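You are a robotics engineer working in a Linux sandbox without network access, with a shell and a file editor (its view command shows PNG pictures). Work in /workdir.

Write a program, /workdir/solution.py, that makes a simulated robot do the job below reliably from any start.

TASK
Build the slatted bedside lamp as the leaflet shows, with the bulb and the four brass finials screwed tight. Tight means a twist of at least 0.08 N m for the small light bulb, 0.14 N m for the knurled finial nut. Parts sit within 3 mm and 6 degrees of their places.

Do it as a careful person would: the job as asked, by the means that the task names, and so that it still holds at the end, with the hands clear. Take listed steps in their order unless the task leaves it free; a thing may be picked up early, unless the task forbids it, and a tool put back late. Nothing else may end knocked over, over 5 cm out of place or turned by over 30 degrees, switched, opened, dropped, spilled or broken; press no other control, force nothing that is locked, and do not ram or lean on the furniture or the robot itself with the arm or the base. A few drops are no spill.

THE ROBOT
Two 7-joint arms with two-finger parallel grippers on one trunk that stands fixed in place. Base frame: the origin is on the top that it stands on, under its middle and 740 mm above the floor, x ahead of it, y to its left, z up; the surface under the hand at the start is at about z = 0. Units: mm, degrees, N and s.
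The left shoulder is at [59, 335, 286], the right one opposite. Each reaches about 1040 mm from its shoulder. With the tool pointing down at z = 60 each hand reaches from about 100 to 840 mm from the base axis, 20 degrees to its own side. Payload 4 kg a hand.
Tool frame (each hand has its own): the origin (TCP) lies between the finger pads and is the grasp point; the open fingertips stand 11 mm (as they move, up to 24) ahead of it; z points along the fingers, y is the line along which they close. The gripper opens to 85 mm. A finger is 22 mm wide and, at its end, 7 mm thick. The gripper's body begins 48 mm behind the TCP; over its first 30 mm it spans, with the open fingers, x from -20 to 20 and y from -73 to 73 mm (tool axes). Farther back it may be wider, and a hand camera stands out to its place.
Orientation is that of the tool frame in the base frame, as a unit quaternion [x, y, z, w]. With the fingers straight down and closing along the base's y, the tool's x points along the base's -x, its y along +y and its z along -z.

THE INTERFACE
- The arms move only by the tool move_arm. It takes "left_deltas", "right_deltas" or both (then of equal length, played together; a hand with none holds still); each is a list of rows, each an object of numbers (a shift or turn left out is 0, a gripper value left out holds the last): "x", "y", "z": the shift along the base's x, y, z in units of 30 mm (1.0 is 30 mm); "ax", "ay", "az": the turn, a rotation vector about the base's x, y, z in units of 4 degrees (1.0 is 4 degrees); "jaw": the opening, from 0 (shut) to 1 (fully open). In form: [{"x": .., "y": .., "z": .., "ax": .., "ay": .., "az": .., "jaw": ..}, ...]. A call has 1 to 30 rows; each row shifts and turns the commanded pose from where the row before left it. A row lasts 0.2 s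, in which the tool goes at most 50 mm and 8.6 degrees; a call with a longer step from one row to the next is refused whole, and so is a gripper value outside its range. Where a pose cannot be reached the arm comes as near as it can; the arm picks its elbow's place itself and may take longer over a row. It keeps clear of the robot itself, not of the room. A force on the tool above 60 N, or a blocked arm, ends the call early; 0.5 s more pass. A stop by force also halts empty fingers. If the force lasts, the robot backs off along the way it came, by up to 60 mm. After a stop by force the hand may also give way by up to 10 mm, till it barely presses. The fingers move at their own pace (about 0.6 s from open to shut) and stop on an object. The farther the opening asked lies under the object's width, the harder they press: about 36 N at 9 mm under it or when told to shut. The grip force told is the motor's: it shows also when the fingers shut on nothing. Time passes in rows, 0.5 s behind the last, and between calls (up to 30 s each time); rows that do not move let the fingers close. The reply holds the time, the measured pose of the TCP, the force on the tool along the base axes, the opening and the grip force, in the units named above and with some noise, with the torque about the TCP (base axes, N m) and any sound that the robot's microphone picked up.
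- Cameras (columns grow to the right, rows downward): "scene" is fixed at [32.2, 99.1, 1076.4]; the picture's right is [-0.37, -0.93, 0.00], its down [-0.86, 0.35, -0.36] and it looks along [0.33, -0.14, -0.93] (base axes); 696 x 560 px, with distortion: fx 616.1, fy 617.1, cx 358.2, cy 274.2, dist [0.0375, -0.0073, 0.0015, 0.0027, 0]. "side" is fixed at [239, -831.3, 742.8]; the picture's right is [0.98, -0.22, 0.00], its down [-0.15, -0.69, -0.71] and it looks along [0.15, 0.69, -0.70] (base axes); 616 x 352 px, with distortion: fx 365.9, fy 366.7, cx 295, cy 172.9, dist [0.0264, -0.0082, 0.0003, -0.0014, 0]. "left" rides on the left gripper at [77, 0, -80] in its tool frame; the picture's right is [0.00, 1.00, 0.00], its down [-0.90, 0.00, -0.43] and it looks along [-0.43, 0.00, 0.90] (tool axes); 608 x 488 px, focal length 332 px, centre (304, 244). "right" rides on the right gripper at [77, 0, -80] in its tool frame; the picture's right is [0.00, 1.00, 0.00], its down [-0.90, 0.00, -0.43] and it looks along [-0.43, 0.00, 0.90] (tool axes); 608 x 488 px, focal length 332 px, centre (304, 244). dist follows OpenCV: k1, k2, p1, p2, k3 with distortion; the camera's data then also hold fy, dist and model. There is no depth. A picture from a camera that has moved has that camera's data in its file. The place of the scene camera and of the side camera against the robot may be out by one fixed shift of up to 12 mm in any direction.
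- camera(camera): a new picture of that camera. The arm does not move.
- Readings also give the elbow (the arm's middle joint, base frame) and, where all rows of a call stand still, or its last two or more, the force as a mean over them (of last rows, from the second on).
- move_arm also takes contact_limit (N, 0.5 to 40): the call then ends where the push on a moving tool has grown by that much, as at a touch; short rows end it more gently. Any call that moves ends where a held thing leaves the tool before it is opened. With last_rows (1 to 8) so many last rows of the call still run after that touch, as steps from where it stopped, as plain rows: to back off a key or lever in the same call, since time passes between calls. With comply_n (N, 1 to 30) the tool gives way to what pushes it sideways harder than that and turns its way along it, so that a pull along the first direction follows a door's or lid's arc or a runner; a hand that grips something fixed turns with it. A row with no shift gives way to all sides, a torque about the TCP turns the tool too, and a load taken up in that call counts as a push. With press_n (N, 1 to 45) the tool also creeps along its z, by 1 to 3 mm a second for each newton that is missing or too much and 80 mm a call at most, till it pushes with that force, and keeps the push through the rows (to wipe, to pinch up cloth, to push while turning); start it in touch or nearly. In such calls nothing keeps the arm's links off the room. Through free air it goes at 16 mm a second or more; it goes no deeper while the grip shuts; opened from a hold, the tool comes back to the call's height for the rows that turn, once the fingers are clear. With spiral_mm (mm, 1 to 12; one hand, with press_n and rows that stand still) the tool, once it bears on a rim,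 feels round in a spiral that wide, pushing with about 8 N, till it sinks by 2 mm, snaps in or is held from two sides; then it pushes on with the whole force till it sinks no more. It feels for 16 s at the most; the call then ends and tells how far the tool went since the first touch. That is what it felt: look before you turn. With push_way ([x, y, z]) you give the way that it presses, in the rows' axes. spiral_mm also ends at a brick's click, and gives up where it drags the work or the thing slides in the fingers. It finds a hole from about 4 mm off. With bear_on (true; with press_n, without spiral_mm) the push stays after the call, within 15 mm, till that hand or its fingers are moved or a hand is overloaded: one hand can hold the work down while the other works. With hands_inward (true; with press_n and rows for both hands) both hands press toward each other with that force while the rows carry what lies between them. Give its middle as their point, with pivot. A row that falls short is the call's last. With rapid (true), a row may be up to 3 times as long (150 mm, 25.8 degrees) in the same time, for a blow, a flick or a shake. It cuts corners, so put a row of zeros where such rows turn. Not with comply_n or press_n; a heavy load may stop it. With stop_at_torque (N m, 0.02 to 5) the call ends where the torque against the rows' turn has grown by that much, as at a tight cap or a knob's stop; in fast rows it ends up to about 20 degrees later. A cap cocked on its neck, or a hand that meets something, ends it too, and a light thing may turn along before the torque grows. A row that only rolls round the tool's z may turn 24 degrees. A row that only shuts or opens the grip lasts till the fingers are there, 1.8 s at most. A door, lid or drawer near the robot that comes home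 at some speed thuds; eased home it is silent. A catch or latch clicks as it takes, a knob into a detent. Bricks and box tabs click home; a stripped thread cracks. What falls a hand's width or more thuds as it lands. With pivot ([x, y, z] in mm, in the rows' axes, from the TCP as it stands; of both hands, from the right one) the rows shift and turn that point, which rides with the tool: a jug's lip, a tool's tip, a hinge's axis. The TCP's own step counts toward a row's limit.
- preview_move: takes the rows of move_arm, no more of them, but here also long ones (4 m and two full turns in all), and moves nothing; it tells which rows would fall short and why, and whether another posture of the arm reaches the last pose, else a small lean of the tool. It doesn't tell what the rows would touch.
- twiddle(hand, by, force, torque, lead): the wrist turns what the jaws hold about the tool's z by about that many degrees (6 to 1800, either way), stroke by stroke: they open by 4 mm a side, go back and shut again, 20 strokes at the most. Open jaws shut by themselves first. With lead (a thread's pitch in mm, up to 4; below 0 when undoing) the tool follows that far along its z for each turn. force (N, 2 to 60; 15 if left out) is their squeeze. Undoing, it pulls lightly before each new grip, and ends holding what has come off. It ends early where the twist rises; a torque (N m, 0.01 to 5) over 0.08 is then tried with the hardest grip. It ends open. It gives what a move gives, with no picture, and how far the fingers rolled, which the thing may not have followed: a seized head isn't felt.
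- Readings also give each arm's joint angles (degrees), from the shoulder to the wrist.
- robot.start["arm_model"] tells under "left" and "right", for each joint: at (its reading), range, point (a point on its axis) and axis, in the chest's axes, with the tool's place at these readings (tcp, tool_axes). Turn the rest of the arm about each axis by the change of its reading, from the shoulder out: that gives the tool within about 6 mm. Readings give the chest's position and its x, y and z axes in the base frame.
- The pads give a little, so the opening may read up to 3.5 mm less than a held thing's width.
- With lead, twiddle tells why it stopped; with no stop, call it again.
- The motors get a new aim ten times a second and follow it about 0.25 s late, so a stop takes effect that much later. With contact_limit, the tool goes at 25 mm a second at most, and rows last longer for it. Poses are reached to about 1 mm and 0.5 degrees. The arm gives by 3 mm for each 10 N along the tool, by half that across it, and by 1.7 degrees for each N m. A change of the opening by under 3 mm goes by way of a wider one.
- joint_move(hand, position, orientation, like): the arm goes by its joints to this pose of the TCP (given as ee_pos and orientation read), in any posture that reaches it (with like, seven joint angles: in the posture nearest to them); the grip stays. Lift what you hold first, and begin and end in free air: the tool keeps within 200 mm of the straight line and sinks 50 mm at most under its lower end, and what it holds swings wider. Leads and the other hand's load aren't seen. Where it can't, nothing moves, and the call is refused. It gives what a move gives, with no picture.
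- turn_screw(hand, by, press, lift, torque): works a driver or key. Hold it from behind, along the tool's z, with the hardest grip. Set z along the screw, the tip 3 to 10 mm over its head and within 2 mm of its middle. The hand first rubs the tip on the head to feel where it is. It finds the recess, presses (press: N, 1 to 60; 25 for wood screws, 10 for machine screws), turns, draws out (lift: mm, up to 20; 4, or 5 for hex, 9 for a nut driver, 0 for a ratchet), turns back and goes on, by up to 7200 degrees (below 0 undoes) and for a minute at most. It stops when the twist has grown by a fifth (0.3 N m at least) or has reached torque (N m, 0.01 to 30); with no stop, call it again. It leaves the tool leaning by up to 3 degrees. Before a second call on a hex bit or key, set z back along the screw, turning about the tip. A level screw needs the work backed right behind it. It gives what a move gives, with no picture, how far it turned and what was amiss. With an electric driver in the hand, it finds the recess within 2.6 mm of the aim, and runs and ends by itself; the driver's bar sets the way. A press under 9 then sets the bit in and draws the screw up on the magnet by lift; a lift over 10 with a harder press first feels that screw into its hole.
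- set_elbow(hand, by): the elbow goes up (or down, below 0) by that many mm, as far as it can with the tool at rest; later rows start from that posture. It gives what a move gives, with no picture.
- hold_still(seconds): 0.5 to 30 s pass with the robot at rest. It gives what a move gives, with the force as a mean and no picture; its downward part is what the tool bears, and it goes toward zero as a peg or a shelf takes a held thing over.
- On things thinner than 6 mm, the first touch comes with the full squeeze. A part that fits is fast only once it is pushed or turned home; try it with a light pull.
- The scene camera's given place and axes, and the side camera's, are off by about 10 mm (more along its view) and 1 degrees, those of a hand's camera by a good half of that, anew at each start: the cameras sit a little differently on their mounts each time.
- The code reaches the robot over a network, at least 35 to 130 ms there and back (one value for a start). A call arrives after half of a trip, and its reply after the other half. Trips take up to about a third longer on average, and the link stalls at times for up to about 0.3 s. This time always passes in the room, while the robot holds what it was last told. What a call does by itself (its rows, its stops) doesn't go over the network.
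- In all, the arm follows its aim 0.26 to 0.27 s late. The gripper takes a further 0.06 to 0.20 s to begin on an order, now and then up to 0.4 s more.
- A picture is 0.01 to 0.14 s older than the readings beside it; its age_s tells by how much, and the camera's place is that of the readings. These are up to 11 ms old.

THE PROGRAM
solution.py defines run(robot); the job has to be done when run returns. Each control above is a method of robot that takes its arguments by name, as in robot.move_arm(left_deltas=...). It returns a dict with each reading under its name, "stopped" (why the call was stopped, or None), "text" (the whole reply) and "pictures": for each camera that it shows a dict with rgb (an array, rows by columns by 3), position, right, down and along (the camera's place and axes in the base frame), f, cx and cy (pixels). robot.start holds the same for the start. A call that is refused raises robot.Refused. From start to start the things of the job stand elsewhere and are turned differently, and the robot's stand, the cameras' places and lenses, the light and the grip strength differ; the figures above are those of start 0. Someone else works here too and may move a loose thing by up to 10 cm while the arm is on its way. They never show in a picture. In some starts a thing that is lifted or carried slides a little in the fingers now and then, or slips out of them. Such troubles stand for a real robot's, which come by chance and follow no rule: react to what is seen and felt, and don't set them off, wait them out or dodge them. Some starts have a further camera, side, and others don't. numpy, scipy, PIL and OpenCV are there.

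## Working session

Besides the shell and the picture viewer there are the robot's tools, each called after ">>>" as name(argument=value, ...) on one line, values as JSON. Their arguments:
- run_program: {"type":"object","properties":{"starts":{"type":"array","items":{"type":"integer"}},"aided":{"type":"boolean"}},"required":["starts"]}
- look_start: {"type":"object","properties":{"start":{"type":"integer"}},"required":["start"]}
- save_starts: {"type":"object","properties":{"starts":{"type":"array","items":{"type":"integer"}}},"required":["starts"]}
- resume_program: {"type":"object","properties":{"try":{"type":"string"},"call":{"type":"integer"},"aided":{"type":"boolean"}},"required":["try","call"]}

Start 0 reads:
time: 0.0
left_ee_pos: [506.0, 198.7, 284.9]
left_orientation: [-0.001, 1.0, 0.0, 0.001]
left_ft_force: [-0.2, 0.8, -0.5]
left_wrist_torque: [0.0, -0.02, -0.02]
left_grip_width: 84.9
left_finger_force: 0.1
left_joint angles: [-11.3, 28.8, -44.8, 81.2, 20.3, 78.1, 146.0]
left_elbow: [256.7, 377.4, 656.5]
right_ee_pos: [493.9, -227.0, 300.4]
right_orientation: [0.0, 1.0, 0.0, 0.0]
right_ft_force: [0.6, 0.6, -0.2]
right_wrist_torque: [-0.02, -0.01, -0.02]
right_grip_width: 85.2
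right_finger_force: 0.1
right_joint angles: [-23.7, 31.1, -61.5, 82.6, 27.3, 82.3, 142.1]
right_elbow: [249.7, -424.3, 648.2]
chest position: [0.1, -0.0, 285.8]
chest axes: [[1.0, 0.0004, 0.0], [-0.0004, 1.0, 0.0], [0.0, 0.0, 1.0]]
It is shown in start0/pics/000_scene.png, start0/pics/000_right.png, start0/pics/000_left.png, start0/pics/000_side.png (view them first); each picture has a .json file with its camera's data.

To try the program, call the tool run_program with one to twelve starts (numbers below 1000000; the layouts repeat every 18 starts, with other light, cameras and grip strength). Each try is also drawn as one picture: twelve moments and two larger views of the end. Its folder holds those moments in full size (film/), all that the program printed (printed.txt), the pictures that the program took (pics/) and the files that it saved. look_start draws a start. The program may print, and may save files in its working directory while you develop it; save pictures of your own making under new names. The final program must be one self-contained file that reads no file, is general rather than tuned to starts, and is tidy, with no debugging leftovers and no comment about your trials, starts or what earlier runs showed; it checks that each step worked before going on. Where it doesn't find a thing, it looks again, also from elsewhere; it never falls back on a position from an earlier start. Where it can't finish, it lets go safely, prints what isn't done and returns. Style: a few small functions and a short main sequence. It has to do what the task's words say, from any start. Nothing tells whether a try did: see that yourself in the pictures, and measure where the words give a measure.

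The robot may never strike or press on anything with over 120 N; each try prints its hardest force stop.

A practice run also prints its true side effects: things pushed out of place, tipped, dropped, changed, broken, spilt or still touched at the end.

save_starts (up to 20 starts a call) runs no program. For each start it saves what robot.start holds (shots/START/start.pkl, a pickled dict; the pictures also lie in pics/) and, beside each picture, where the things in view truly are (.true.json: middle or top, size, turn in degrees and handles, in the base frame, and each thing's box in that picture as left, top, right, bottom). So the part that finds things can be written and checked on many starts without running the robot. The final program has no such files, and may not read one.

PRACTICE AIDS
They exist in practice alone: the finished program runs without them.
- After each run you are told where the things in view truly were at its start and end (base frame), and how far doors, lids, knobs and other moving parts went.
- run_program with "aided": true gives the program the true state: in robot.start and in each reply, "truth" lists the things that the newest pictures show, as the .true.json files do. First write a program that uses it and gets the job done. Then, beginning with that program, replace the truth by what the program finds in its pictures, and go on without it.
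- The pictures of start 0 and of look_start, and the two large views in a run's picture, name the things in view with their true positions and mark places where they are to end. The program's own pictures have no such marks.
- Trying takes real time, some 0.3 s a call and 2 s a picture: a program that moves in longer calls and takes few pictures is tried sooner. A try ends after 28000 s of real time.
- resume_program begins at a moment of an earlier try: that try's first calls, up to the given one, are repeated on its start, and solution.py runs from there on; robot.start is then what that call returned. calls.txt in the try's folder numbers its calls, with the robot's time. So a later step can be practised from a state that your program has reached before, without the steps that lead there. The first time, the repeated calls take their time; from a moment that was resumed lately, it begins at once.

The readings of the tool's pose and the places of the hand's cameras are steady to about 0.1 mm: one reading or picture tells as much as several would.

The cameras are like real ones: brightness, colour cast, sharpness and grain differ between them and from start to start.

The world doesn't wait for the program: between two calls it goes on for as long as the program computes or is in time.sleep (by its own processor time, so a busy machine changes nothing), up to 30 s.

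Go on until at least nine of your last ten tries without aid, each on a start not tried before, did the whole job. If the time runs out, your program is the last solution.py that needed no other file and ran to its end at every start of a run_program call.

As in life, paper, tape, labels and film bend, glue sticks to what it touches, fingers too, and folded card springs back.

```bash
cd /workdir; ls -laR . | head -50; nproc; free -g; python3 --version; python3 -c "import cv2, numpy, scipy; print(cv2.__version__, numpy.__version__, scipy.__version__)"
```

```text
.:
total 16
drwxr-xr-x  4 agent agent 4096 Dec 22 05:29 .
drwxr-xr-x 22 root  root  4096 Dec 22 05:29 ..
drwxr-xr-x  2 agent agent 4096 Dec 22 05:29 pics
drwxr-xr-x  3 agent agent 4096 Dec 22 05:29 start0

./pics:
total 8
drwxr-xr-x 2 agent agent 4096 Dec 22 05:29 .
drwxr-xr-x 4 agent agent 4096 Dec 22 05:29 ..

./start0:
total 12
drwxr-xr-x 3 agent agent 4096 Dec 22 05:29 .
drwxr-xr-x 4 agent agent 4096 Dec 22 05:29 ..
drwxr-xr-x 2 agent agent 4096 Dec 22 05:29 pics

./start0/pics:
total 1616
drwxr-xr-x 2 agent agent   4096 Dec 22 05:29 .
drwxr-xr-x 3 agent agent   4096 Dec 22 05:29 ..
-rw-r--r-- 1 agent agent    193 Jan  1  1970 000_left.json
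-rw-r--r-- 1 agent agent 387395 Jan  1  1970 000_left.png
-rw-r--r-- 1 agent agent    193 Jan  1  1970 000_right.json
-rw-r--r-- 1 agent agent 355048 Jan  1  1970 000_right.png
-rw-r--r-- 1 agent agent    273 Jan  1  1970 000_scene.json
-rw-r--r-- 1 agent agent 559413 Jan  1  1970 000_scene.png
-rw-r--r-- 1 agent agent    274 Jan  1  1970 000_side.json
-rw-r--r-- 1 agent agent 322699 Jan  1  1970 000_side.png
2
               total        used        free      shared  buff/cache   available
Mem:               3           0           3           0           0           3
Swap:              0           0           0
Python 3.13.15
4.12.0 2.3.5 1.16.1
```

View /workdir/start0/pics/000_scene.png

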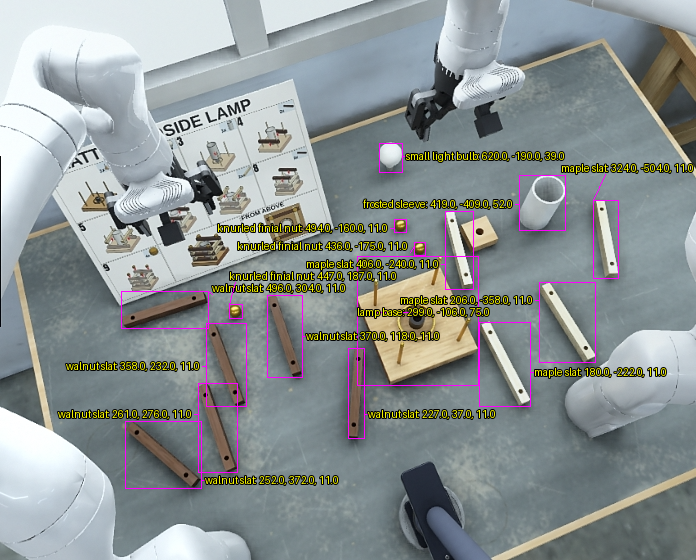

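View /workdir/start0/pics/000_right.png

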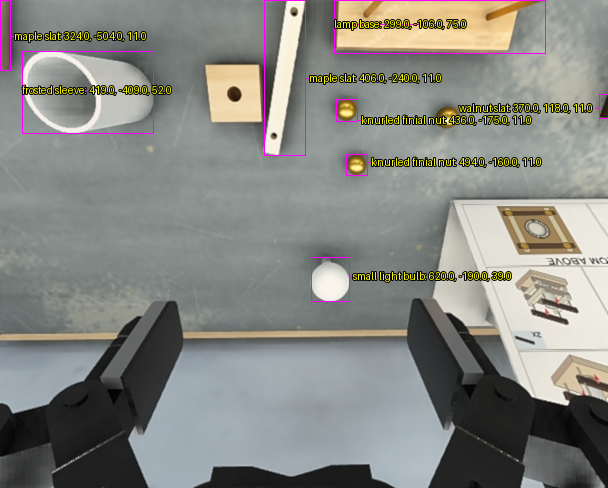

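View /workdir/start0/pics/000_left.png

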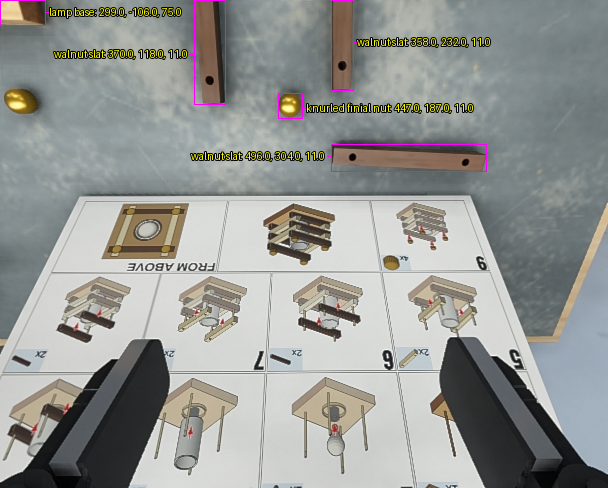

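View /workdir/start0/pics/000_side.png

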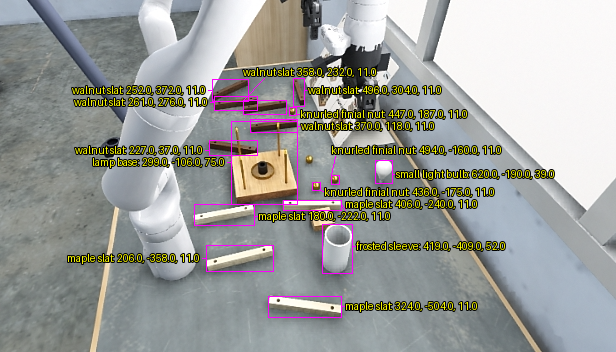

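>>> save_starts(starts=[0,1,2,3,4,5,6,7,8,9,10,11,12,13,14,15,16,17])

```text
shots/0: start.pkl, pics/000_scene.true.json, pics/000_right.true.json, pics/000_left.true.json, pics/000_side.true.json
shots/1: start.pkl, pics/000_scene.true.json, pics/000_right.true.json, pics/000_left.true.json, pics/000_side.true.json
shots/2: start.pkl, pics/000_scene.true.json, pics/000_right.true.json, pics/000_left.true.json, pics/000_side.true.json
shots/3: start.pkl, pics/000_scene.true.json, pics/000_right.true.json, pics/000_left.true.json, pics/000_side.true.json
shots/4: start.pkl, pics/000_scene.true.json, pics/000_right.true.json, pics/000_left.true.json, pics/000_side.true.json
shots/5: start.pkl, pics/000_scene.true.json, pics/000_right.true.json, pics/000_left.true.json, pics/000_side.true.json
shots/6: start.pkl, pics/000_scene.true.json, pics/000_right.true.json, pics/000_left.true.json, pics/000_side.true.json
shots/7: start.pkl, pics/000_scene.true.json, pics/000_right.true.json, pics/000_left.true.json, pics/000_side.true.json
shots/8: start.pkl, pics/000_scene.true.json, pics/000_right.true.json, pics/000_left.true.json, pics/000_side.true.json
shots/9: start.pkl, pics/000_scene.true.json, pics/000_right.true.json, pics/000_left.true.json, pics/000_side.true.json
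shots/10: start.pkl, pics/000_scene.true.json, pics/000_right.true.json, pics/000_left.true.json, pics/000_side.true.json
shots/11: start.pkl, pics/000_scene.true.json, pics/000_right.true.json, pics/000_left.true.json, pics/000_side.true.json
shots/12: start.pkl, pics/000_scene.true.json, pics/000_right.true.json, pics/000_left.true.json, pics/000_side.true.json
shots/13: start.pkl, pics/000_scene.true.json, pics/000_right.true.json, pics/000_left.true.json, pics/000_side.true.json
shots/14: start.pkl, pics/000_scene.true.json, pics/000_right.true.json, pics/000_left.true.json, pics/000_side.true.json
shots/15: start.pkl, pics/000_scene.true.json, pics/000_right.true.json, pics/000_left.true.json, pics/000_side.true.json
shots/16: start.pkl, pics/000_scene.true.json, pics/000_right.true.json, pics/000_left.true.json, pics/000_side.true.json
shots/17: start.pkl, pics/000_scene.true.json, pics/000_right.true.json, pics/000_left.true.json, pics/000_side.true.json
```

```bash
cd /workdir; cat start0/pics/*.json; ls shots shots/0 shots/0/*; cat shots/0/pics/*scene*.true.json; pip list 2>/dev/null
```

```text
{"position": [428.4, 198.1, 364.5], "right": [-0.0016, 1.0, -0.001], "down": [0.9021, 0.0019, 0.4317], "along": [0.4317, -0.0001, -0.9021], "f": 332.2, "cx": 304.0, "cy": 244.0, "age_s": 0.028}{"position": [416.6, -226.9, 379.8], "right": [-0.0008, 1.0, 0.0003], "down": [0.9022, 0.0006, 0.4313], "along": [0.4313, 0.0006, -0.9022], "f": 332.2, "cx": 304.0, "cy": 244.0, "age_s": 0.016}{"position": [32.2, 99.1, 1076.4], "right": [-0.3749, -0.9271, 0.0], "down": [-0.8644, 0.3496, -0.3613], "along": [0.3349, -0.1354, -0.9325], "f": 616.1, "cx": 358.2, "cy": 274.2, "fy": 617.1, "dist": [0.0375, -0.0073, 0.0015, 0.0027, 0], "model": "radial", "age_s": 0.022}{"position": [239.0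, -831.3, 742.8], "right": [0.9761, -0.2171, 0.0], "down": [-0.1528, -0.6868, -0.7106], "along": [0.1543, 0.6937, -0.7036], "f": 365.9, "cx": 295.0, "cy": 172.9, "fy": 366.7, "dist": [0.0264, -0.0082, 0.0003, -0.0014, 0], "model": "radial", "age_s": 0.04}shots/0/start.pkl

shots:
0
1
10
11
12
13
14
15
16
17
2
3
4
5
6
7
8
9

shots/0:
pics
start.pkl

shots/0/pics:
000_left.json
000_left.png
000_left.true.json
000_right.json
000_right.png
000_right.true.json
000_scene.json
000_scene.png
000_scene.true.json
000_side.json
000_side.png
000_side.true.json
{"time_s": 0.0, "things": [{"name": "lamp base", "centre": [299.0, -106.0, 75.0], "size": [164.0, 164.0, 150.0], "yaw": -91.0, "tilt": 0, "foot_top_z": [0.0, 151.0], "box": [357, 256, 478, 385]}, {"name": "frosted sleeve", "centre": [419.0, -409.0, 52.0], "size": [58.0, 58.0, 104.0], "yaw": -51.0, "tilt": 0, "foot_top_z": [0.0, 104.0], "box": [519, 175, 565, 230]}, {"name": "walnut slat", "centre": [261.0, 276.0, 11.0], "size": [150.0, 16.0, 22.0], "yaw": 2.0, "tilt": 0, "foot_top_z": [0.0, 22.0], "box": [198, 383, 237, 472]}, {"name": "walnut slat", "centre": [370.0, 118.0, 11.0], "size": [150.0, 16.0, 22.0], "yaw": -2.0, "tilt": 0, "foot_top_z": [0.0, 22.0], "box": [267, 295, 302, 377]}, {"name": "maple slat", "centre": [206.0, -358.0, 11.0], "size": [150.0, 16.0, 22.0], "yaw": 3.0, "tilt": 0, "foot_top_z": [0.0, 22.0], "box": [539, 282, 595, 362]}, {"name": "maple slat", "centre": [324.0, -504.0, 11.0], "size": [150.0, 16.0, 22.0], "yaw": -21.0, "tilt": 0, "foot_top_z": [0.0, 22.0], "box": [593, 200, 618, 278]}, {"name": "walnut slat", "centre": [358.0, 232.0, 11.0], "size": [150.0, 16.0, 22.0], "yaw": 2.0, "tilt": 0, "foot_top_z": [0.0, 22.0], "box": [206, 323, 246, 406]}, {"name": "walnut slat", "centre": [496.0, 304.0, 11.0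], "size": [150.0, 16.0, 22.0], "yaw": -93.0, "tilt": 0, "foot_top_z": [0.0, 22.0], "box": [121, 291, 208, 328]}, {"name": "maple slat", "centre": [180.0, -222.0, 11.0], "size": [150.0, 16.0, 22.0], "yaw": 1.0, "tilt": 0, "foot_top_z": [0.0, 22.0], "box": [479, 322, 530, 406]}, {"name": "maple slat", "centre": [406.0, -240.0, 11.0], "size": [150.0, 16.0, 22.0], "yaw": -12.0, "tilt": 0, "foot_top_z": [0.0, 22.0], "box": [445, 211, 473, 289]}, {"name": "walnut slat", "centre": [252.0, 372.0, 11.0], "size": [150.0, 16.0, 22.0], "yaw": -149.0, "tilt": 0, "foot_top_z": [0.0, 22.0], "box": [125, 421, 201, 488]}, {"name": "walnut slat", "centre": [227.0, 37.0, 11.0], "size": [150.0, 16.0, 22.0], "yaw": -26.0, "tilt": 0, "foot_top_z": [0.0, 22.0], "box": [348, 348, 364, 438]}, {"name": "small light bulb", "centre": [620.0, -190.0, 39.0], "size": [45.0, 45.0, 78.0], "yaw": -113.0, "tilt": 0, "foot_top_z": [0.0, 78.0], "box": [379, 143, 402, 172]}, {"name": "knurled finial nut", "centre": [436.0, -175.0, 11.0], "size": [22.0, 22.0, 22.0], "yaw": 123.0, "tilt": 0, "foot_top_z": [0.0, 22.0], "box": [414, 242, 425, 255]}, {"name": "knurled finial nut", "centre": [494.0, -160.0, 11.0], "size": [22.0, 22.0, 22.0], "yaw": 107.0, "tilt": 0, "foot_top_z": [0.0, 22.0], "box": [394, 219, 406, 232]}, {"name": "knurled finial nut", "centre": [447.0, 187.0, 11.0], "size": [22.0, 22.0, 22.0], "yaw": -140.0, "tilt": 0, "foot_top_z": [0.0, 22.0], "box": [229, 304, 242, 318]}]}
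```

```bash
cd /workdir; cat > /tmp/a.py <<'E'
import pickle, json, numpy as np, cv2, glob
s=pickle.load(open('shots/0/start.pkl','rb'))
for k,v in s.items():
    if k=='pictures':
        for c,p in v.items(): print(c,{a:(b.shape if a=='rgb' else b) for a,b in p.items()})
    else: print(k,v)
for i in range(18):
    s=pickle.load(open(f'shots/{i}/start.pkl','rb'))
    print('---',i,s['left_ee_pos'],s['right_ee_pos'],s['chest position'] if 'chest position' in s else None,list(s['pictures']), s['pictures']['scene']['position'], s['pictures']['scene']['rgb'].shape, s['pictures']['left']['rgb'].shape, s['pictures']['left']['f'])
    seen={}
    for f in glob.glob(f'shots/{i}/pics/*.true.json'):
        for t in json.load(open(f))['things']:
            seen[(t['name'],tuple(t['centre']))]=t
    for k in sorted(seen): print('  ',k,seen[k]['size'],seen[k]['yaw'],seen[k]['tilt'],{a:b for a,b in seen[k].items() if a not in('name','centre','size','yaw','tilt','box','foot_top_z')})
E
python3 /tmp/a.py | head -150
```

```text
stopped None
text time: 0.0
left_ee_pos: [506.0, 198.7, 284.9]
left_orientation: [-0.001, 1.0, 0.0, 0.001]
left_ft_force: [-0.2, 0.8, -0.5]
left_wrist_torque: [0.0, -0.02, -0.02]
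left_grip_width: 84.9
left_finger_force: 0.1
left_joint angles: [-11.3, 28.8, -44.8, 81.2, 20.3, 78.1, 146.0]
left_elbow: [256.7, 377.4, 656.5]
right_ee_pos: [493.9, -227.0, 300.4]
right_orientation: [0.0, 1.0, 0.0, 0.0]
right_ft_force: [0.6, 0.6, -0.2]
right_wrist_torque: [-0.02, -0.01, -0.02]
right_grip_width: 85.2
right_finger_force: 0.1
right_joint angles: [-23.7, 31.1, -61.5, 82.6, 27.3, 82.3, 142.1]
right_elbow: [249.7, -424.3, 648.2]
chest position: [0.1, -0.0, 285.8]
chest axes: [[1.0, 0.0004, 0.0], [-0.0004, 1.0, 0.0], [0.0, 0.0, 1.0]]
time 0.0
left_ee_pos [506.0, 198.7, 284.9]
left_orientation [-0.001, 1.0, 0.0, 0.001]
left_ft_force [-0.2, 0.8, -0.5]
left_wrist_torque [0.0, -0.02, -0.02]
left_grip_width 84.9
left_finger_force 0.1
left_joint angles [-11.3, 28.8, -44.8, 81.2, 20.3, 78.1, 146.0]
left_elbow [256.7, 377.4, 656.5]
right_ee_pos [493.9, -227.0, 300.4]
right_orientation [0.0, 1.0, 0.0, 0.0]
right_ft_force [0.6, 0.6, -0.2]
right_wrist_torque [-0.02, -0.01, -0.02]
right_grip_width 85.2
right_finger_force 0.1
right_joint angles [-23.7, 31.1, -61.5, 82.6, 27.3, 82.3, 142.1]
right_elbow [249.7, -424.3, 648.2]
chest position [0.1, -0.0, 285.8]
chest axes [[1.0, 0.0004, 0.0], [-0.0004, 1.0, 0.0], [0.0, 0.0, 1.0]]
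scene {'position': array([  32.2,   99.1, 1076.4]), 'right': array([-0.3749, -0.9271,  0.    ]), 'down': array([-0.8644,  0.3496, -0.3613]), 'along': array([ 0.3349, -0.1354, -0.9325]), 'f': 616.1, 'cx': 358.2, 'cy': 274.2, 'fy': 617.1, 'dist': array([ 0.0375, -0.0073,  0.0015,  0.0027,  0.    ]), 'model': 'radial', 'age_s': 0.022, 'rgb': (560, 696, 3)}
right {'position': array([ 416.6, -226.9,  379.8]), 'right': array([-8.e-04,  1.e+00,  3.e-04]), 'down': array([9.022e-01, 6.000e-04, 4.313e-01]), 'along': array([ 4.313e-01,  6.000e-04, -9.022e-01]), 'f': 332.2, 'cx': 304.0, 'cy': 244.0, 'age_s': 0.016, 'rgb': (488, 608, 3)}
left {'position': array([428.4, 198.1, 364.5]), 'right': array([-0.0016,  1.    , -0.001 ]), 'down': array([0.9021, 0.0019, 0.4317]), 'along': array([ 4.317e-01, -1.000e-04, -9.021e-01]), 'f': 332.2, 'cx': 304.0, 'cy': 244.0, 'age_s': 0.028, 'rgb': (488, 608, 3)}
side {'position': array([ 239. , -831.3,  742.8]), 'right': array([ 0.9761, -0.2171,  0.    ]), 'down': array([-0.1528, -0.6868, -0.7106]), 'along': array([ 0.1543,  0.6937, -0.7036]), 'f': 365.9, 'cx': 295.0, 'cy': 172.9, 'fy': 366.7, 'dist': array([ 0.0264, -0.0082,  0.0003, -0.0014,  0.    ]), 'model': 'radial', 'age_s': 0.04, 'rgb': (352, 616, 3)}
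arm_model {'left': {'at': [-11.34, 28.84, -44.77, 81.19, 20.3, 78.15, 145.98], 'range': [[-175.0, 175.0], [-126.0, 126.0], [-175.0, 175.0], [2.0, 145.0], [-175.0, 175.0], [-117.0, 117.0], [-175.0, 175.0]], 'point': [[60.0, 330.0, -128.3], [58.9, 335.3, 0.0], [157.2, 361.5, 184.3], [253.7, 376.2, 370.8], [420.0, 257.0, 330.4], [505.9, 198.9, 308.8], [505.9, 198.6, 141.3]], 'axis': [[0.0, 0.0, -1.0], [-0.1967, 0.9805, 0.0], [0.4729, 0.0949, 0.876], [0.4653, 0.8174, -0.3397], [0.8119, -0.547, -0.2042], [0.5587, 0.8294, -0.0001], [0.001, -0.0008, -1.0]], 'slides': [False, False, False, False, False, False, False], 'tcp': [506.1, 198.5, -0.7], 'tool_axes': [[-1.0, -0.0009, -0.001], [-0.0009, 1.0, -0.0008], [0.001, -0.0008, -1.0]]}, 'right': {'at': [-23.75, 31.08, -61.52, 82.61, 27.26, 82.25, 142.15], 'range': [[-175.0, 175.0], [-126.0, 126.0], [-175.0, 175.0], [2.0, 145.0], [-175.0, 175.0], [-117.0, 117.0], [-175.0, 175.0]], 'point': [[60.0, -330.0, -128.3], [57.8, -334.9, 0.0], [154.7, -384.5, 180.2], [250.9, -423.5, 363.3], [410.9, -292.1, 338.2], [493.6, -227.5, 324.0], [493.7, -227.3, 156.6]], 'axis': [[0.0, 0.0, 1.0], [0.4027, 0.9153, 0.0], [-0.4726, 0.2079, -0.8564], [-0.497, 0.7396, 0.4538], [-0.7825, -0.6081, 0.134], [-0.6136, 0.7896, -0.0001], [-0.0007, -0.0005, 1.0]], 'slides': [False, False, False, False, False, False, False], 'tcp': [493.8, -227.2, 14.5], 'tool_axes': [[-1.0, 0.0, -0.0007], [0.0, 1.0, 0.0005], [0.0007, 0.0005, -1.0]]}}
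--- 0 [506.0, 198.7, 284.9] [493.9, -227.0, 300.4] [0.1, -0.0, 285.8] ['scene', 'right', 'left', 'side'] [  32.2   99.1 1076.4] (560, 696, 3) (488, 608, 3) 332.2
   ('frosted sleeve', (419.0, -409.0, 52.0)) [58.0, 58.0, 104.0] -51.0 0 {}
   ('knurled finial nut', (436.0, -175.0, 11.0)) [22.0, 22.0, 22.0] 123.0 0 {}
   ('knurled finial nut', (447.0, 187.0, 11.0)) [22.0, 22.0, 22.0] -140.0 0 {}
   ('knurled finial nut', (494.0, -160.0, 11.0)) [22.0, 22.0, 22.0] 107.0 0 {}
   ('lamp base', (299.0, -106.0, 75.0)) [164.0, 164.0, 150.0] -91.0 0 {}
   ('maple slat', (180.0, -222.0, 11.0)) [150.0, 16.0, 22.0] 1.0 0 {}
   ('maple slat', (206.0, -358.0, 11.0)) [150.0, 16.0, 22.0] 3.0 0 {}
   ('maple slat', (324.0, -504.0, 11.0)) [150.0, 16.0, 22.0] -21.0 0 {}
   ('maple slat', (406.0, -240.0, 11.0)) [150.0, 16.0, 22.0] -12.0 0 {}
   ('small light bulb', (620.0, -190.0, 39.0)) [45.0, 45.0, 78.0] -113.0 0 {}
   ('walnut slat', (227.0, 37.0, 11.0)) [150.0, 16.0, 22.0] -26.0 0 {}
   ('walnut slat', (252.0, 372.0, 11.0)) [150.0, 16.0, 22.0] -149.0 0 {}
   ('walnut slat', (261.0, 276.0, 11.0)) [150.0, 16.0, 22.0] 2.0 0 {}
   ('walnut slat', (358.0, 232.0, 11.0)) [150.0, 16.0, 22.0] 2.0 0 {}
   ('walnut slat', (370.0, 118.0, 11.0)) [150.0, 16.0, 22.0] -2.0 0 {}
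   ('walnut slat', (496.0, 304.0, 11.0)) [150.0, 16.0, 22.0] -93.0 0 {}
--- 1 [503.7, 410.2, 332.8] [456.4, -57.0, 251.7] [-0.0, -0.1, 285.8] ['scene', 'right', 'left', 'side'] [ -77.7  -61.6 1080.6] (560, 696, 3) (488, 608, 3) 332.2
   ('frosted sleeve', (421.0, -327.0, 52.0)) [58.0, 58.0, 104.0] -82.0 0 {}
   ('knurled finial nut', (172.0, 24.0, 11.0)) [22.0, 22.0, 22.0] 8.0 0 {}
   ('knurled finial nut', (438.0, 325.0, 11.0)) [22.0, 22.0, 22.0] -107.0 0 {}
   ('knurled finial nut', (511.0, 224.0, 11.0)) [22.0, 22.0, 22.0] 31.0 0 {}
   ('lamp base', (350.0, 71.0, 75.0)) [164.0, 164.0, 150.0] -14.0 0 {}
   ('maple slat', (217.0, 33.0, 11.0)) [150.0, 16.0, 22.0] 85.0 0 {}
   ('maple slat', (246.0, -182.0, 11.0)) [150.0, 16.0, 22.0] 174.0 0 {}
   ('maple slat', (321.0, -117.0, 11.0)) [150.0, 16.0, 22.0] 172.0 0 {}
   ('maple slat', (455.0, -221.0, 11.0)) [150.0, 16.0, 22.0] 12.0 0 {}
   ('small light bulb', (305.0, -330.0, 39.0)) [45.0, 45.0, 78.0] 136.0 0 {}
   ('walnut slat', (204.0, 384.0, 11.0)) [150.0, 16.0, 22.0] 176.0 0 {}
   ('walnut slat', (245.0, 314.0, 11.0)) [150.0, 16.0, 22.0] 178.0 0 {}
   ('walnut slat', (259.0, 245.0, 11.0)) [150.0, 16.0, 22.0] 2.0 0 {}
   ('walnut slat', (434.0, 472.0, 11.0)) [150.0, 16.0, 22.0] -87.0 0 {}
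   ('walnut slat', (492.0, 78.0, 11.0)) [150.0, 16.0, 22.0] 90.0 0 {}
   ('walnut slat', (516.0, 483.0, 11.0)) [150.0, 16.0, 22.0] 99.0 0 {}
--- 2 [451.1, 89.0, 268.3] [496.5, -336.7, 272.0] [-0.0, 0.0, 285.7] ['scene', 'right', 'left', 'side'] [-120.2   34.9 1073.5] (560, 696, 3) (488, 608, 3) 332.2
   ('frosted sleeve', (144.0, -214.0, 52.0)) [58.0, 58.0, 104.0] 109.0 0 {}
   ('knurled finial nut', (317.0, -226.0, 11.0)) [22.0, 22.0, 22.0] 102.0 0 {}
   ('knurled finial nut', (357.0, -304.0, 11.0)) [22.0, 22.0, 22.0] -12.0 0 {}
   ('knurled finial nut', (459.0, -3.0, 11.0)) [22.0, 22.0, 22.0] 43.0 0 {}
   ('lamp base', (330.0, -100.0, 75.0)) [164.0, 164.0, 150.0] -90.0 0 {}
   ('maple slat', (177.0, -40.0, 11.0)) [150.0, 16.0, 22.0] 69.0 0 {}
   ('maple slat', (187.0, -368.0, 11.0)) [150.0, 16.0, 22.0] 75.0 0 {}
   ('maple slat', (408.0, -451.0, 11.0)) [150.0, 16.0, 22.0] 89.0 0 {}
   ('maple slat', (531.0, -192.0, 11.0)) [150.0, 16.0, 22.0] -104.0 0 {}
   ('small light bulb', (289.0, -413.0, 39.0)) [45.0, 45.0, 78.0] 157.0 0 {}
   ('walnut slat', (184.0, 173.0, 11.0)) [150.0, 16.0, 22.0] -171.0 0 {}
   ('walnut slat', (220.0, 368.0, 11.0)) [150.0, 16.0, 22.0] -122.0 0 {}
   ('walnut slat', (234.0, 243.0, 11.0)) [150.0, 16.0, 22.0] -173.0 0 {}
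   ('walnut slat', (355.0, 349.0, 11.0)) [150.0, 16.0, 22.0] -26.0 0 {}
   ('walnut slat', (431.0, 106.0, 11.0)) [150.0, 16.0, 22.0] 0.0 0 {}
   ('walnut slat', (467.0, -138.0, 11.0)) [150.0, 16.0, 22.0] 87.0 0 {}
--- 3 [435.5, 147.1, 292.3] [494.4, -225.2, 261.6] [-0.0, -0.0, 285.8] ['scene', 'right', 'left', 'side'] [ -77.9   97.1 1431.5] (560, 696, 3) (488, 608, 3) 332.2
   ('frosted sleeve', (398.0, -574.0, 52.0)) [58.0, 58.0, 104.0] 173.0 0 {}
   ('knurled finial nut', (376.0, 54.0, 11.0)) [22.0, 22.0, 22.0] -75.0 0 {}
   ('knurled finial nut', (443.0, -108.0, 11.0)) [22.0, 22.0, 22.0] -127.0 0 {}
   ('knurled finial nut', (523.0, 260.0, 11.0)) [22.0, 22.0, 22.0] -102.0 0 {}
   ('lamp base', (280.0, -148.0, 75.0)) [164.0, 164.0, 150.0] 10.0 0 {}
   ('maple slat', (188.0, -463.0, 11.0)) [150.0, 16.0, 22.0] -8.0 0 {}
   ('maple slat', (243.0, -270.0, 11.0)) [150.0, 16.0, 22.0] 2.0 0 {}
   ('maple slat', (292.0, -326.0, 11.0)) [150.0, 16.0, 22.0] -178.0 0 {}
   ('maple slat', (607.0, -446.0, 11.0)) [150.0, 16.0, 22.0] 9.0 0 {}
   ('small light bulb', (531.0, -195.0, 39.0)) [45.0, 45.0, 78.0] -2.0 0 {}
   ('walnut slat', (207.0, 109.0, 11.0)) [150.0, 16.0, 22.0] -165.0 0 {}
   ('walnut slat', (231.0, 310.0, 11.0)) [150.0, 16.0, 22.0] 108.0 0 {}
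   ('walnut slat', (268.0, 37.0, 11.0)) [150.0, 16.0, 22.0] 12.0 0 {}
   ('walnut slat', (309.0, -20.0, 11.0)) [150.0, 16.0, 22.0] 2.0 0 {}
   ('walnut slat', (322.0, 249.0, 11.0)) [150.0, 16.0, 22.0] 110.0 0 {}
   ('walnut slat', (538.0, -47.0, 11.0)) [150.0, 16.0, 22.0] 98.0 0 {}
--- 4 [426.1, 173.3, 344.2] [430.7, -160.6, 323.6] [-0.2, 0.1, 285.7] ['scene', 'right', 'left', 'side'] [ 141.9   66.2 1050. ] (560, 696, 3) (488, 608, 3) 332.2
   ('frosted sleeve', (649.0, -139.0, 52.0)) [58.0, 58.0, 104.0] 10.0 0 {}
   ('knurled finial nut', (183.0, -123.0, 11.0)) [22.0, 22.0, 22.0] 171.0 0 {}
   ('knurled finial nut', (456.0, 77.0, 11.0)) [22.0, 22.0, 22.0] -14.0 0 {}
   ('knurled finial nut', (485.0, 143.0, 11.0)) [22.0, 22.0, 22.0] -24.0 0 {}
   ('lamp base', (351.0, -92.0, 75.0)) [164.0, 164.0, 150.0] -96.0 0 {}
   ('maple slat', (244.0, -227.0, 11.0)) [150.0, 16.0, 22.0] 4.0 0 {}
   ('maple slat', (261.0, -367.0, 11.0)) [150.0, 16.0, 22.0] -26.0 0 {}
   ('maple slat', (337.0, -278.0, 11.0)) [150.0, 16.0, 22.0] 8.0 0 {}
   ('maple slat', (650.0, -234.0, 11.0)) [150.0, 16.0, 22.0] -11.0 0 {}
   ('small light bulb', (468.0, -375.0, 39.0)) [45.0, 45.0, 78.0] -80.0 0 {}
   ('walnut slat', (132.0, 119.0, 11.0)) [150.0, 16.0, 22.0] -163.0 0 {}
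   ('walnut slat', (316.0, 228.0, 11.0)) [150.0, 16.0, 22.0] -5.0 0 {}
   ('walnut slat', (339.0, 51.0, 11.0)) [150.0, 16.0, 22.0] 161.0 0 {}
   ('walnut slat', (352.0, 142.0, 11.0)) [150.0, 16.0, 22.0] -14.0 0 {}
   ('walnut slat', (372.0, 347.0, 11.0)) [150.0, 16.0, 22.0] 165.0 0 {}
   ('walnut slat', (511.0, -46.0, 11.0)) [150.0, 16.0, 22.0] 107.0 0 {}
--- 5 [434.7, 149.8, 301.8] [479.1, -256.3, 308.3] [-0.2, -0.0, 286.0] ['scene', 'right', 'left', 'side'] [ 227.3  -86.3 1156.4] (560, 696, 3) (488, 608, 3) 332.2
   ('frosted sleeve', (237.0, -179.0, 52.0)) [58.0, 58.0, 104.0] 40.0 0 {}
   ('knurled finial nut', (191.0, -56.0, 11.0)) [22.0, 22.0, 22.0] 30.0 0 {}
   ('knurled finial nut', (455.0, 190.0, 11.0)) [22.0, 22.0, 22.0] 100.0 0 {}
   ('knurled finial nut', (538.0, 125.0, 11.0)) [22.0, 22.0, 22.0] 83.0 0 {}
   ('lamp base', (366.0, -18.0, 75.0)) [164.0, 164.0, 150.0] -82.0 0 {}
   ('maple slat', (368.0, -486.0, 11.0)) [150.0, 16.0, 22.0] -116.0 0 {}
   ('maple slat', (477.0, -315.0, 11.0)) [150.0, 16.0, 22.0] -15.0 0 {}
   ('maple slat', (515.0, -8.0, 11.0)) [150.0, 16.0, 22.0] -98.0 0 {}
   ('maple slat', (567.0, -179.0, 11.0)) [150.0, 16.0, 22.0] -29.0 0 {}
   ('small light bulb', (339.0, -337.0, 39.0)) [45.0, 45.0, 78.0] -96.0 0 {}
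   ('walnut slat', (143.0, 27.0, 11.0)) [150.0, 16.0, 22.0] -171.0 0 {}
   ('walnut slat', (261.0, 309.0, 11.0)) [150.0, 16.0, 22.0] -4.0 0 {}
   ('walnut slat', (295.0, 236.0, 11.0)) [150.0, 16.0, 22.0] -21.0 0 {}
   ('walnut slat', (381.0, 401.0, 11.0)) [150.0, 16.0, 22.0] -99.0 0 {}
   ('walnut slat', (423.0, 144.0, 11.0)) [150.0, 16.0, 22.0] 174.0 0 {}
   ('walnut slat', (490.0, 370.0, 11.0)) [150.0, 16.0, 22.0] -147.0 0 {}
--- 6 [459.3, 24.5, 359.6] [447.7, -498.7, 314.4] [-0.1, 0.2, 285.8] ['scene', 'right', 'left', 'side'] [ 429.2 -538.5 1474.6] (560, 696, 3) (488, 608, 3) 332.2
   ('frosted sleeve', (375.0, -637.0, 52.0)) [58.0, 58.0, 104.0] -154.0 0 {}
   ('knurled finial nut', (494.0, -114.0, 11.0)) [22.0, 22.0, 22.0] -10.0 0 {}
   ('knurled finial nut', (531.0, 99.0, 11.0)) [22.0, 22.0, 22.0] -46.0 0 {}Traceback (most recent call last):
  File "/tmp/a.py", line 14, in <module>
    for k in sorted(seen): print('  ',k,seen[k]['size'],seen[k]['yaw'],seen[k]['tilt'],{a:b for a,b in seen[k].items() if a not in('name','centre','size','yaw','tilt','box','foot_top_z')})
                           ~~~~~^^^^^^^^^^^^^^^^^^^^^^^^^^^^^^^^^^^^^^^^^^^^^^^^^^^^^^^^^^^^^^^^^^^^^^^^^^^^^^^^^^^^^^^^^^^^^^^^^^^^^^^^^^^^^^^^^^^^^^^^^^^^^^^^^^^^^^^^^^^^^^^^^^^^^^^^^^^^
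BrokenPipeError: [Errno 32] Broken pipe
```

```bash
cd /workdir; mkdir -p v; cat > /tmp/a.py <<'E'
import pickle, json, numpy as np, cv2, glob
for cam in ['scene','left','right']:
  for g in range(3):
    ims=[]
    for i in range(g*6,g*6+6):
        s=pickle.load(open(f'shots/{i}/start.pkl','rb'))
        im=s['pictures'][cam]['rgb'][:,:,::-1].copy()
        cv2.putText(im,str(i),(10,30),0,1,(0,0,255),2)
        ims.append(im)
    cv2.imwrite(f'v/{cam}{g}.png',np.vstack([np.hstack(ims[:3]),np.hstack(ims[3:])]))
E
python3 /tmp/a.py
```

```text
(no output)
```

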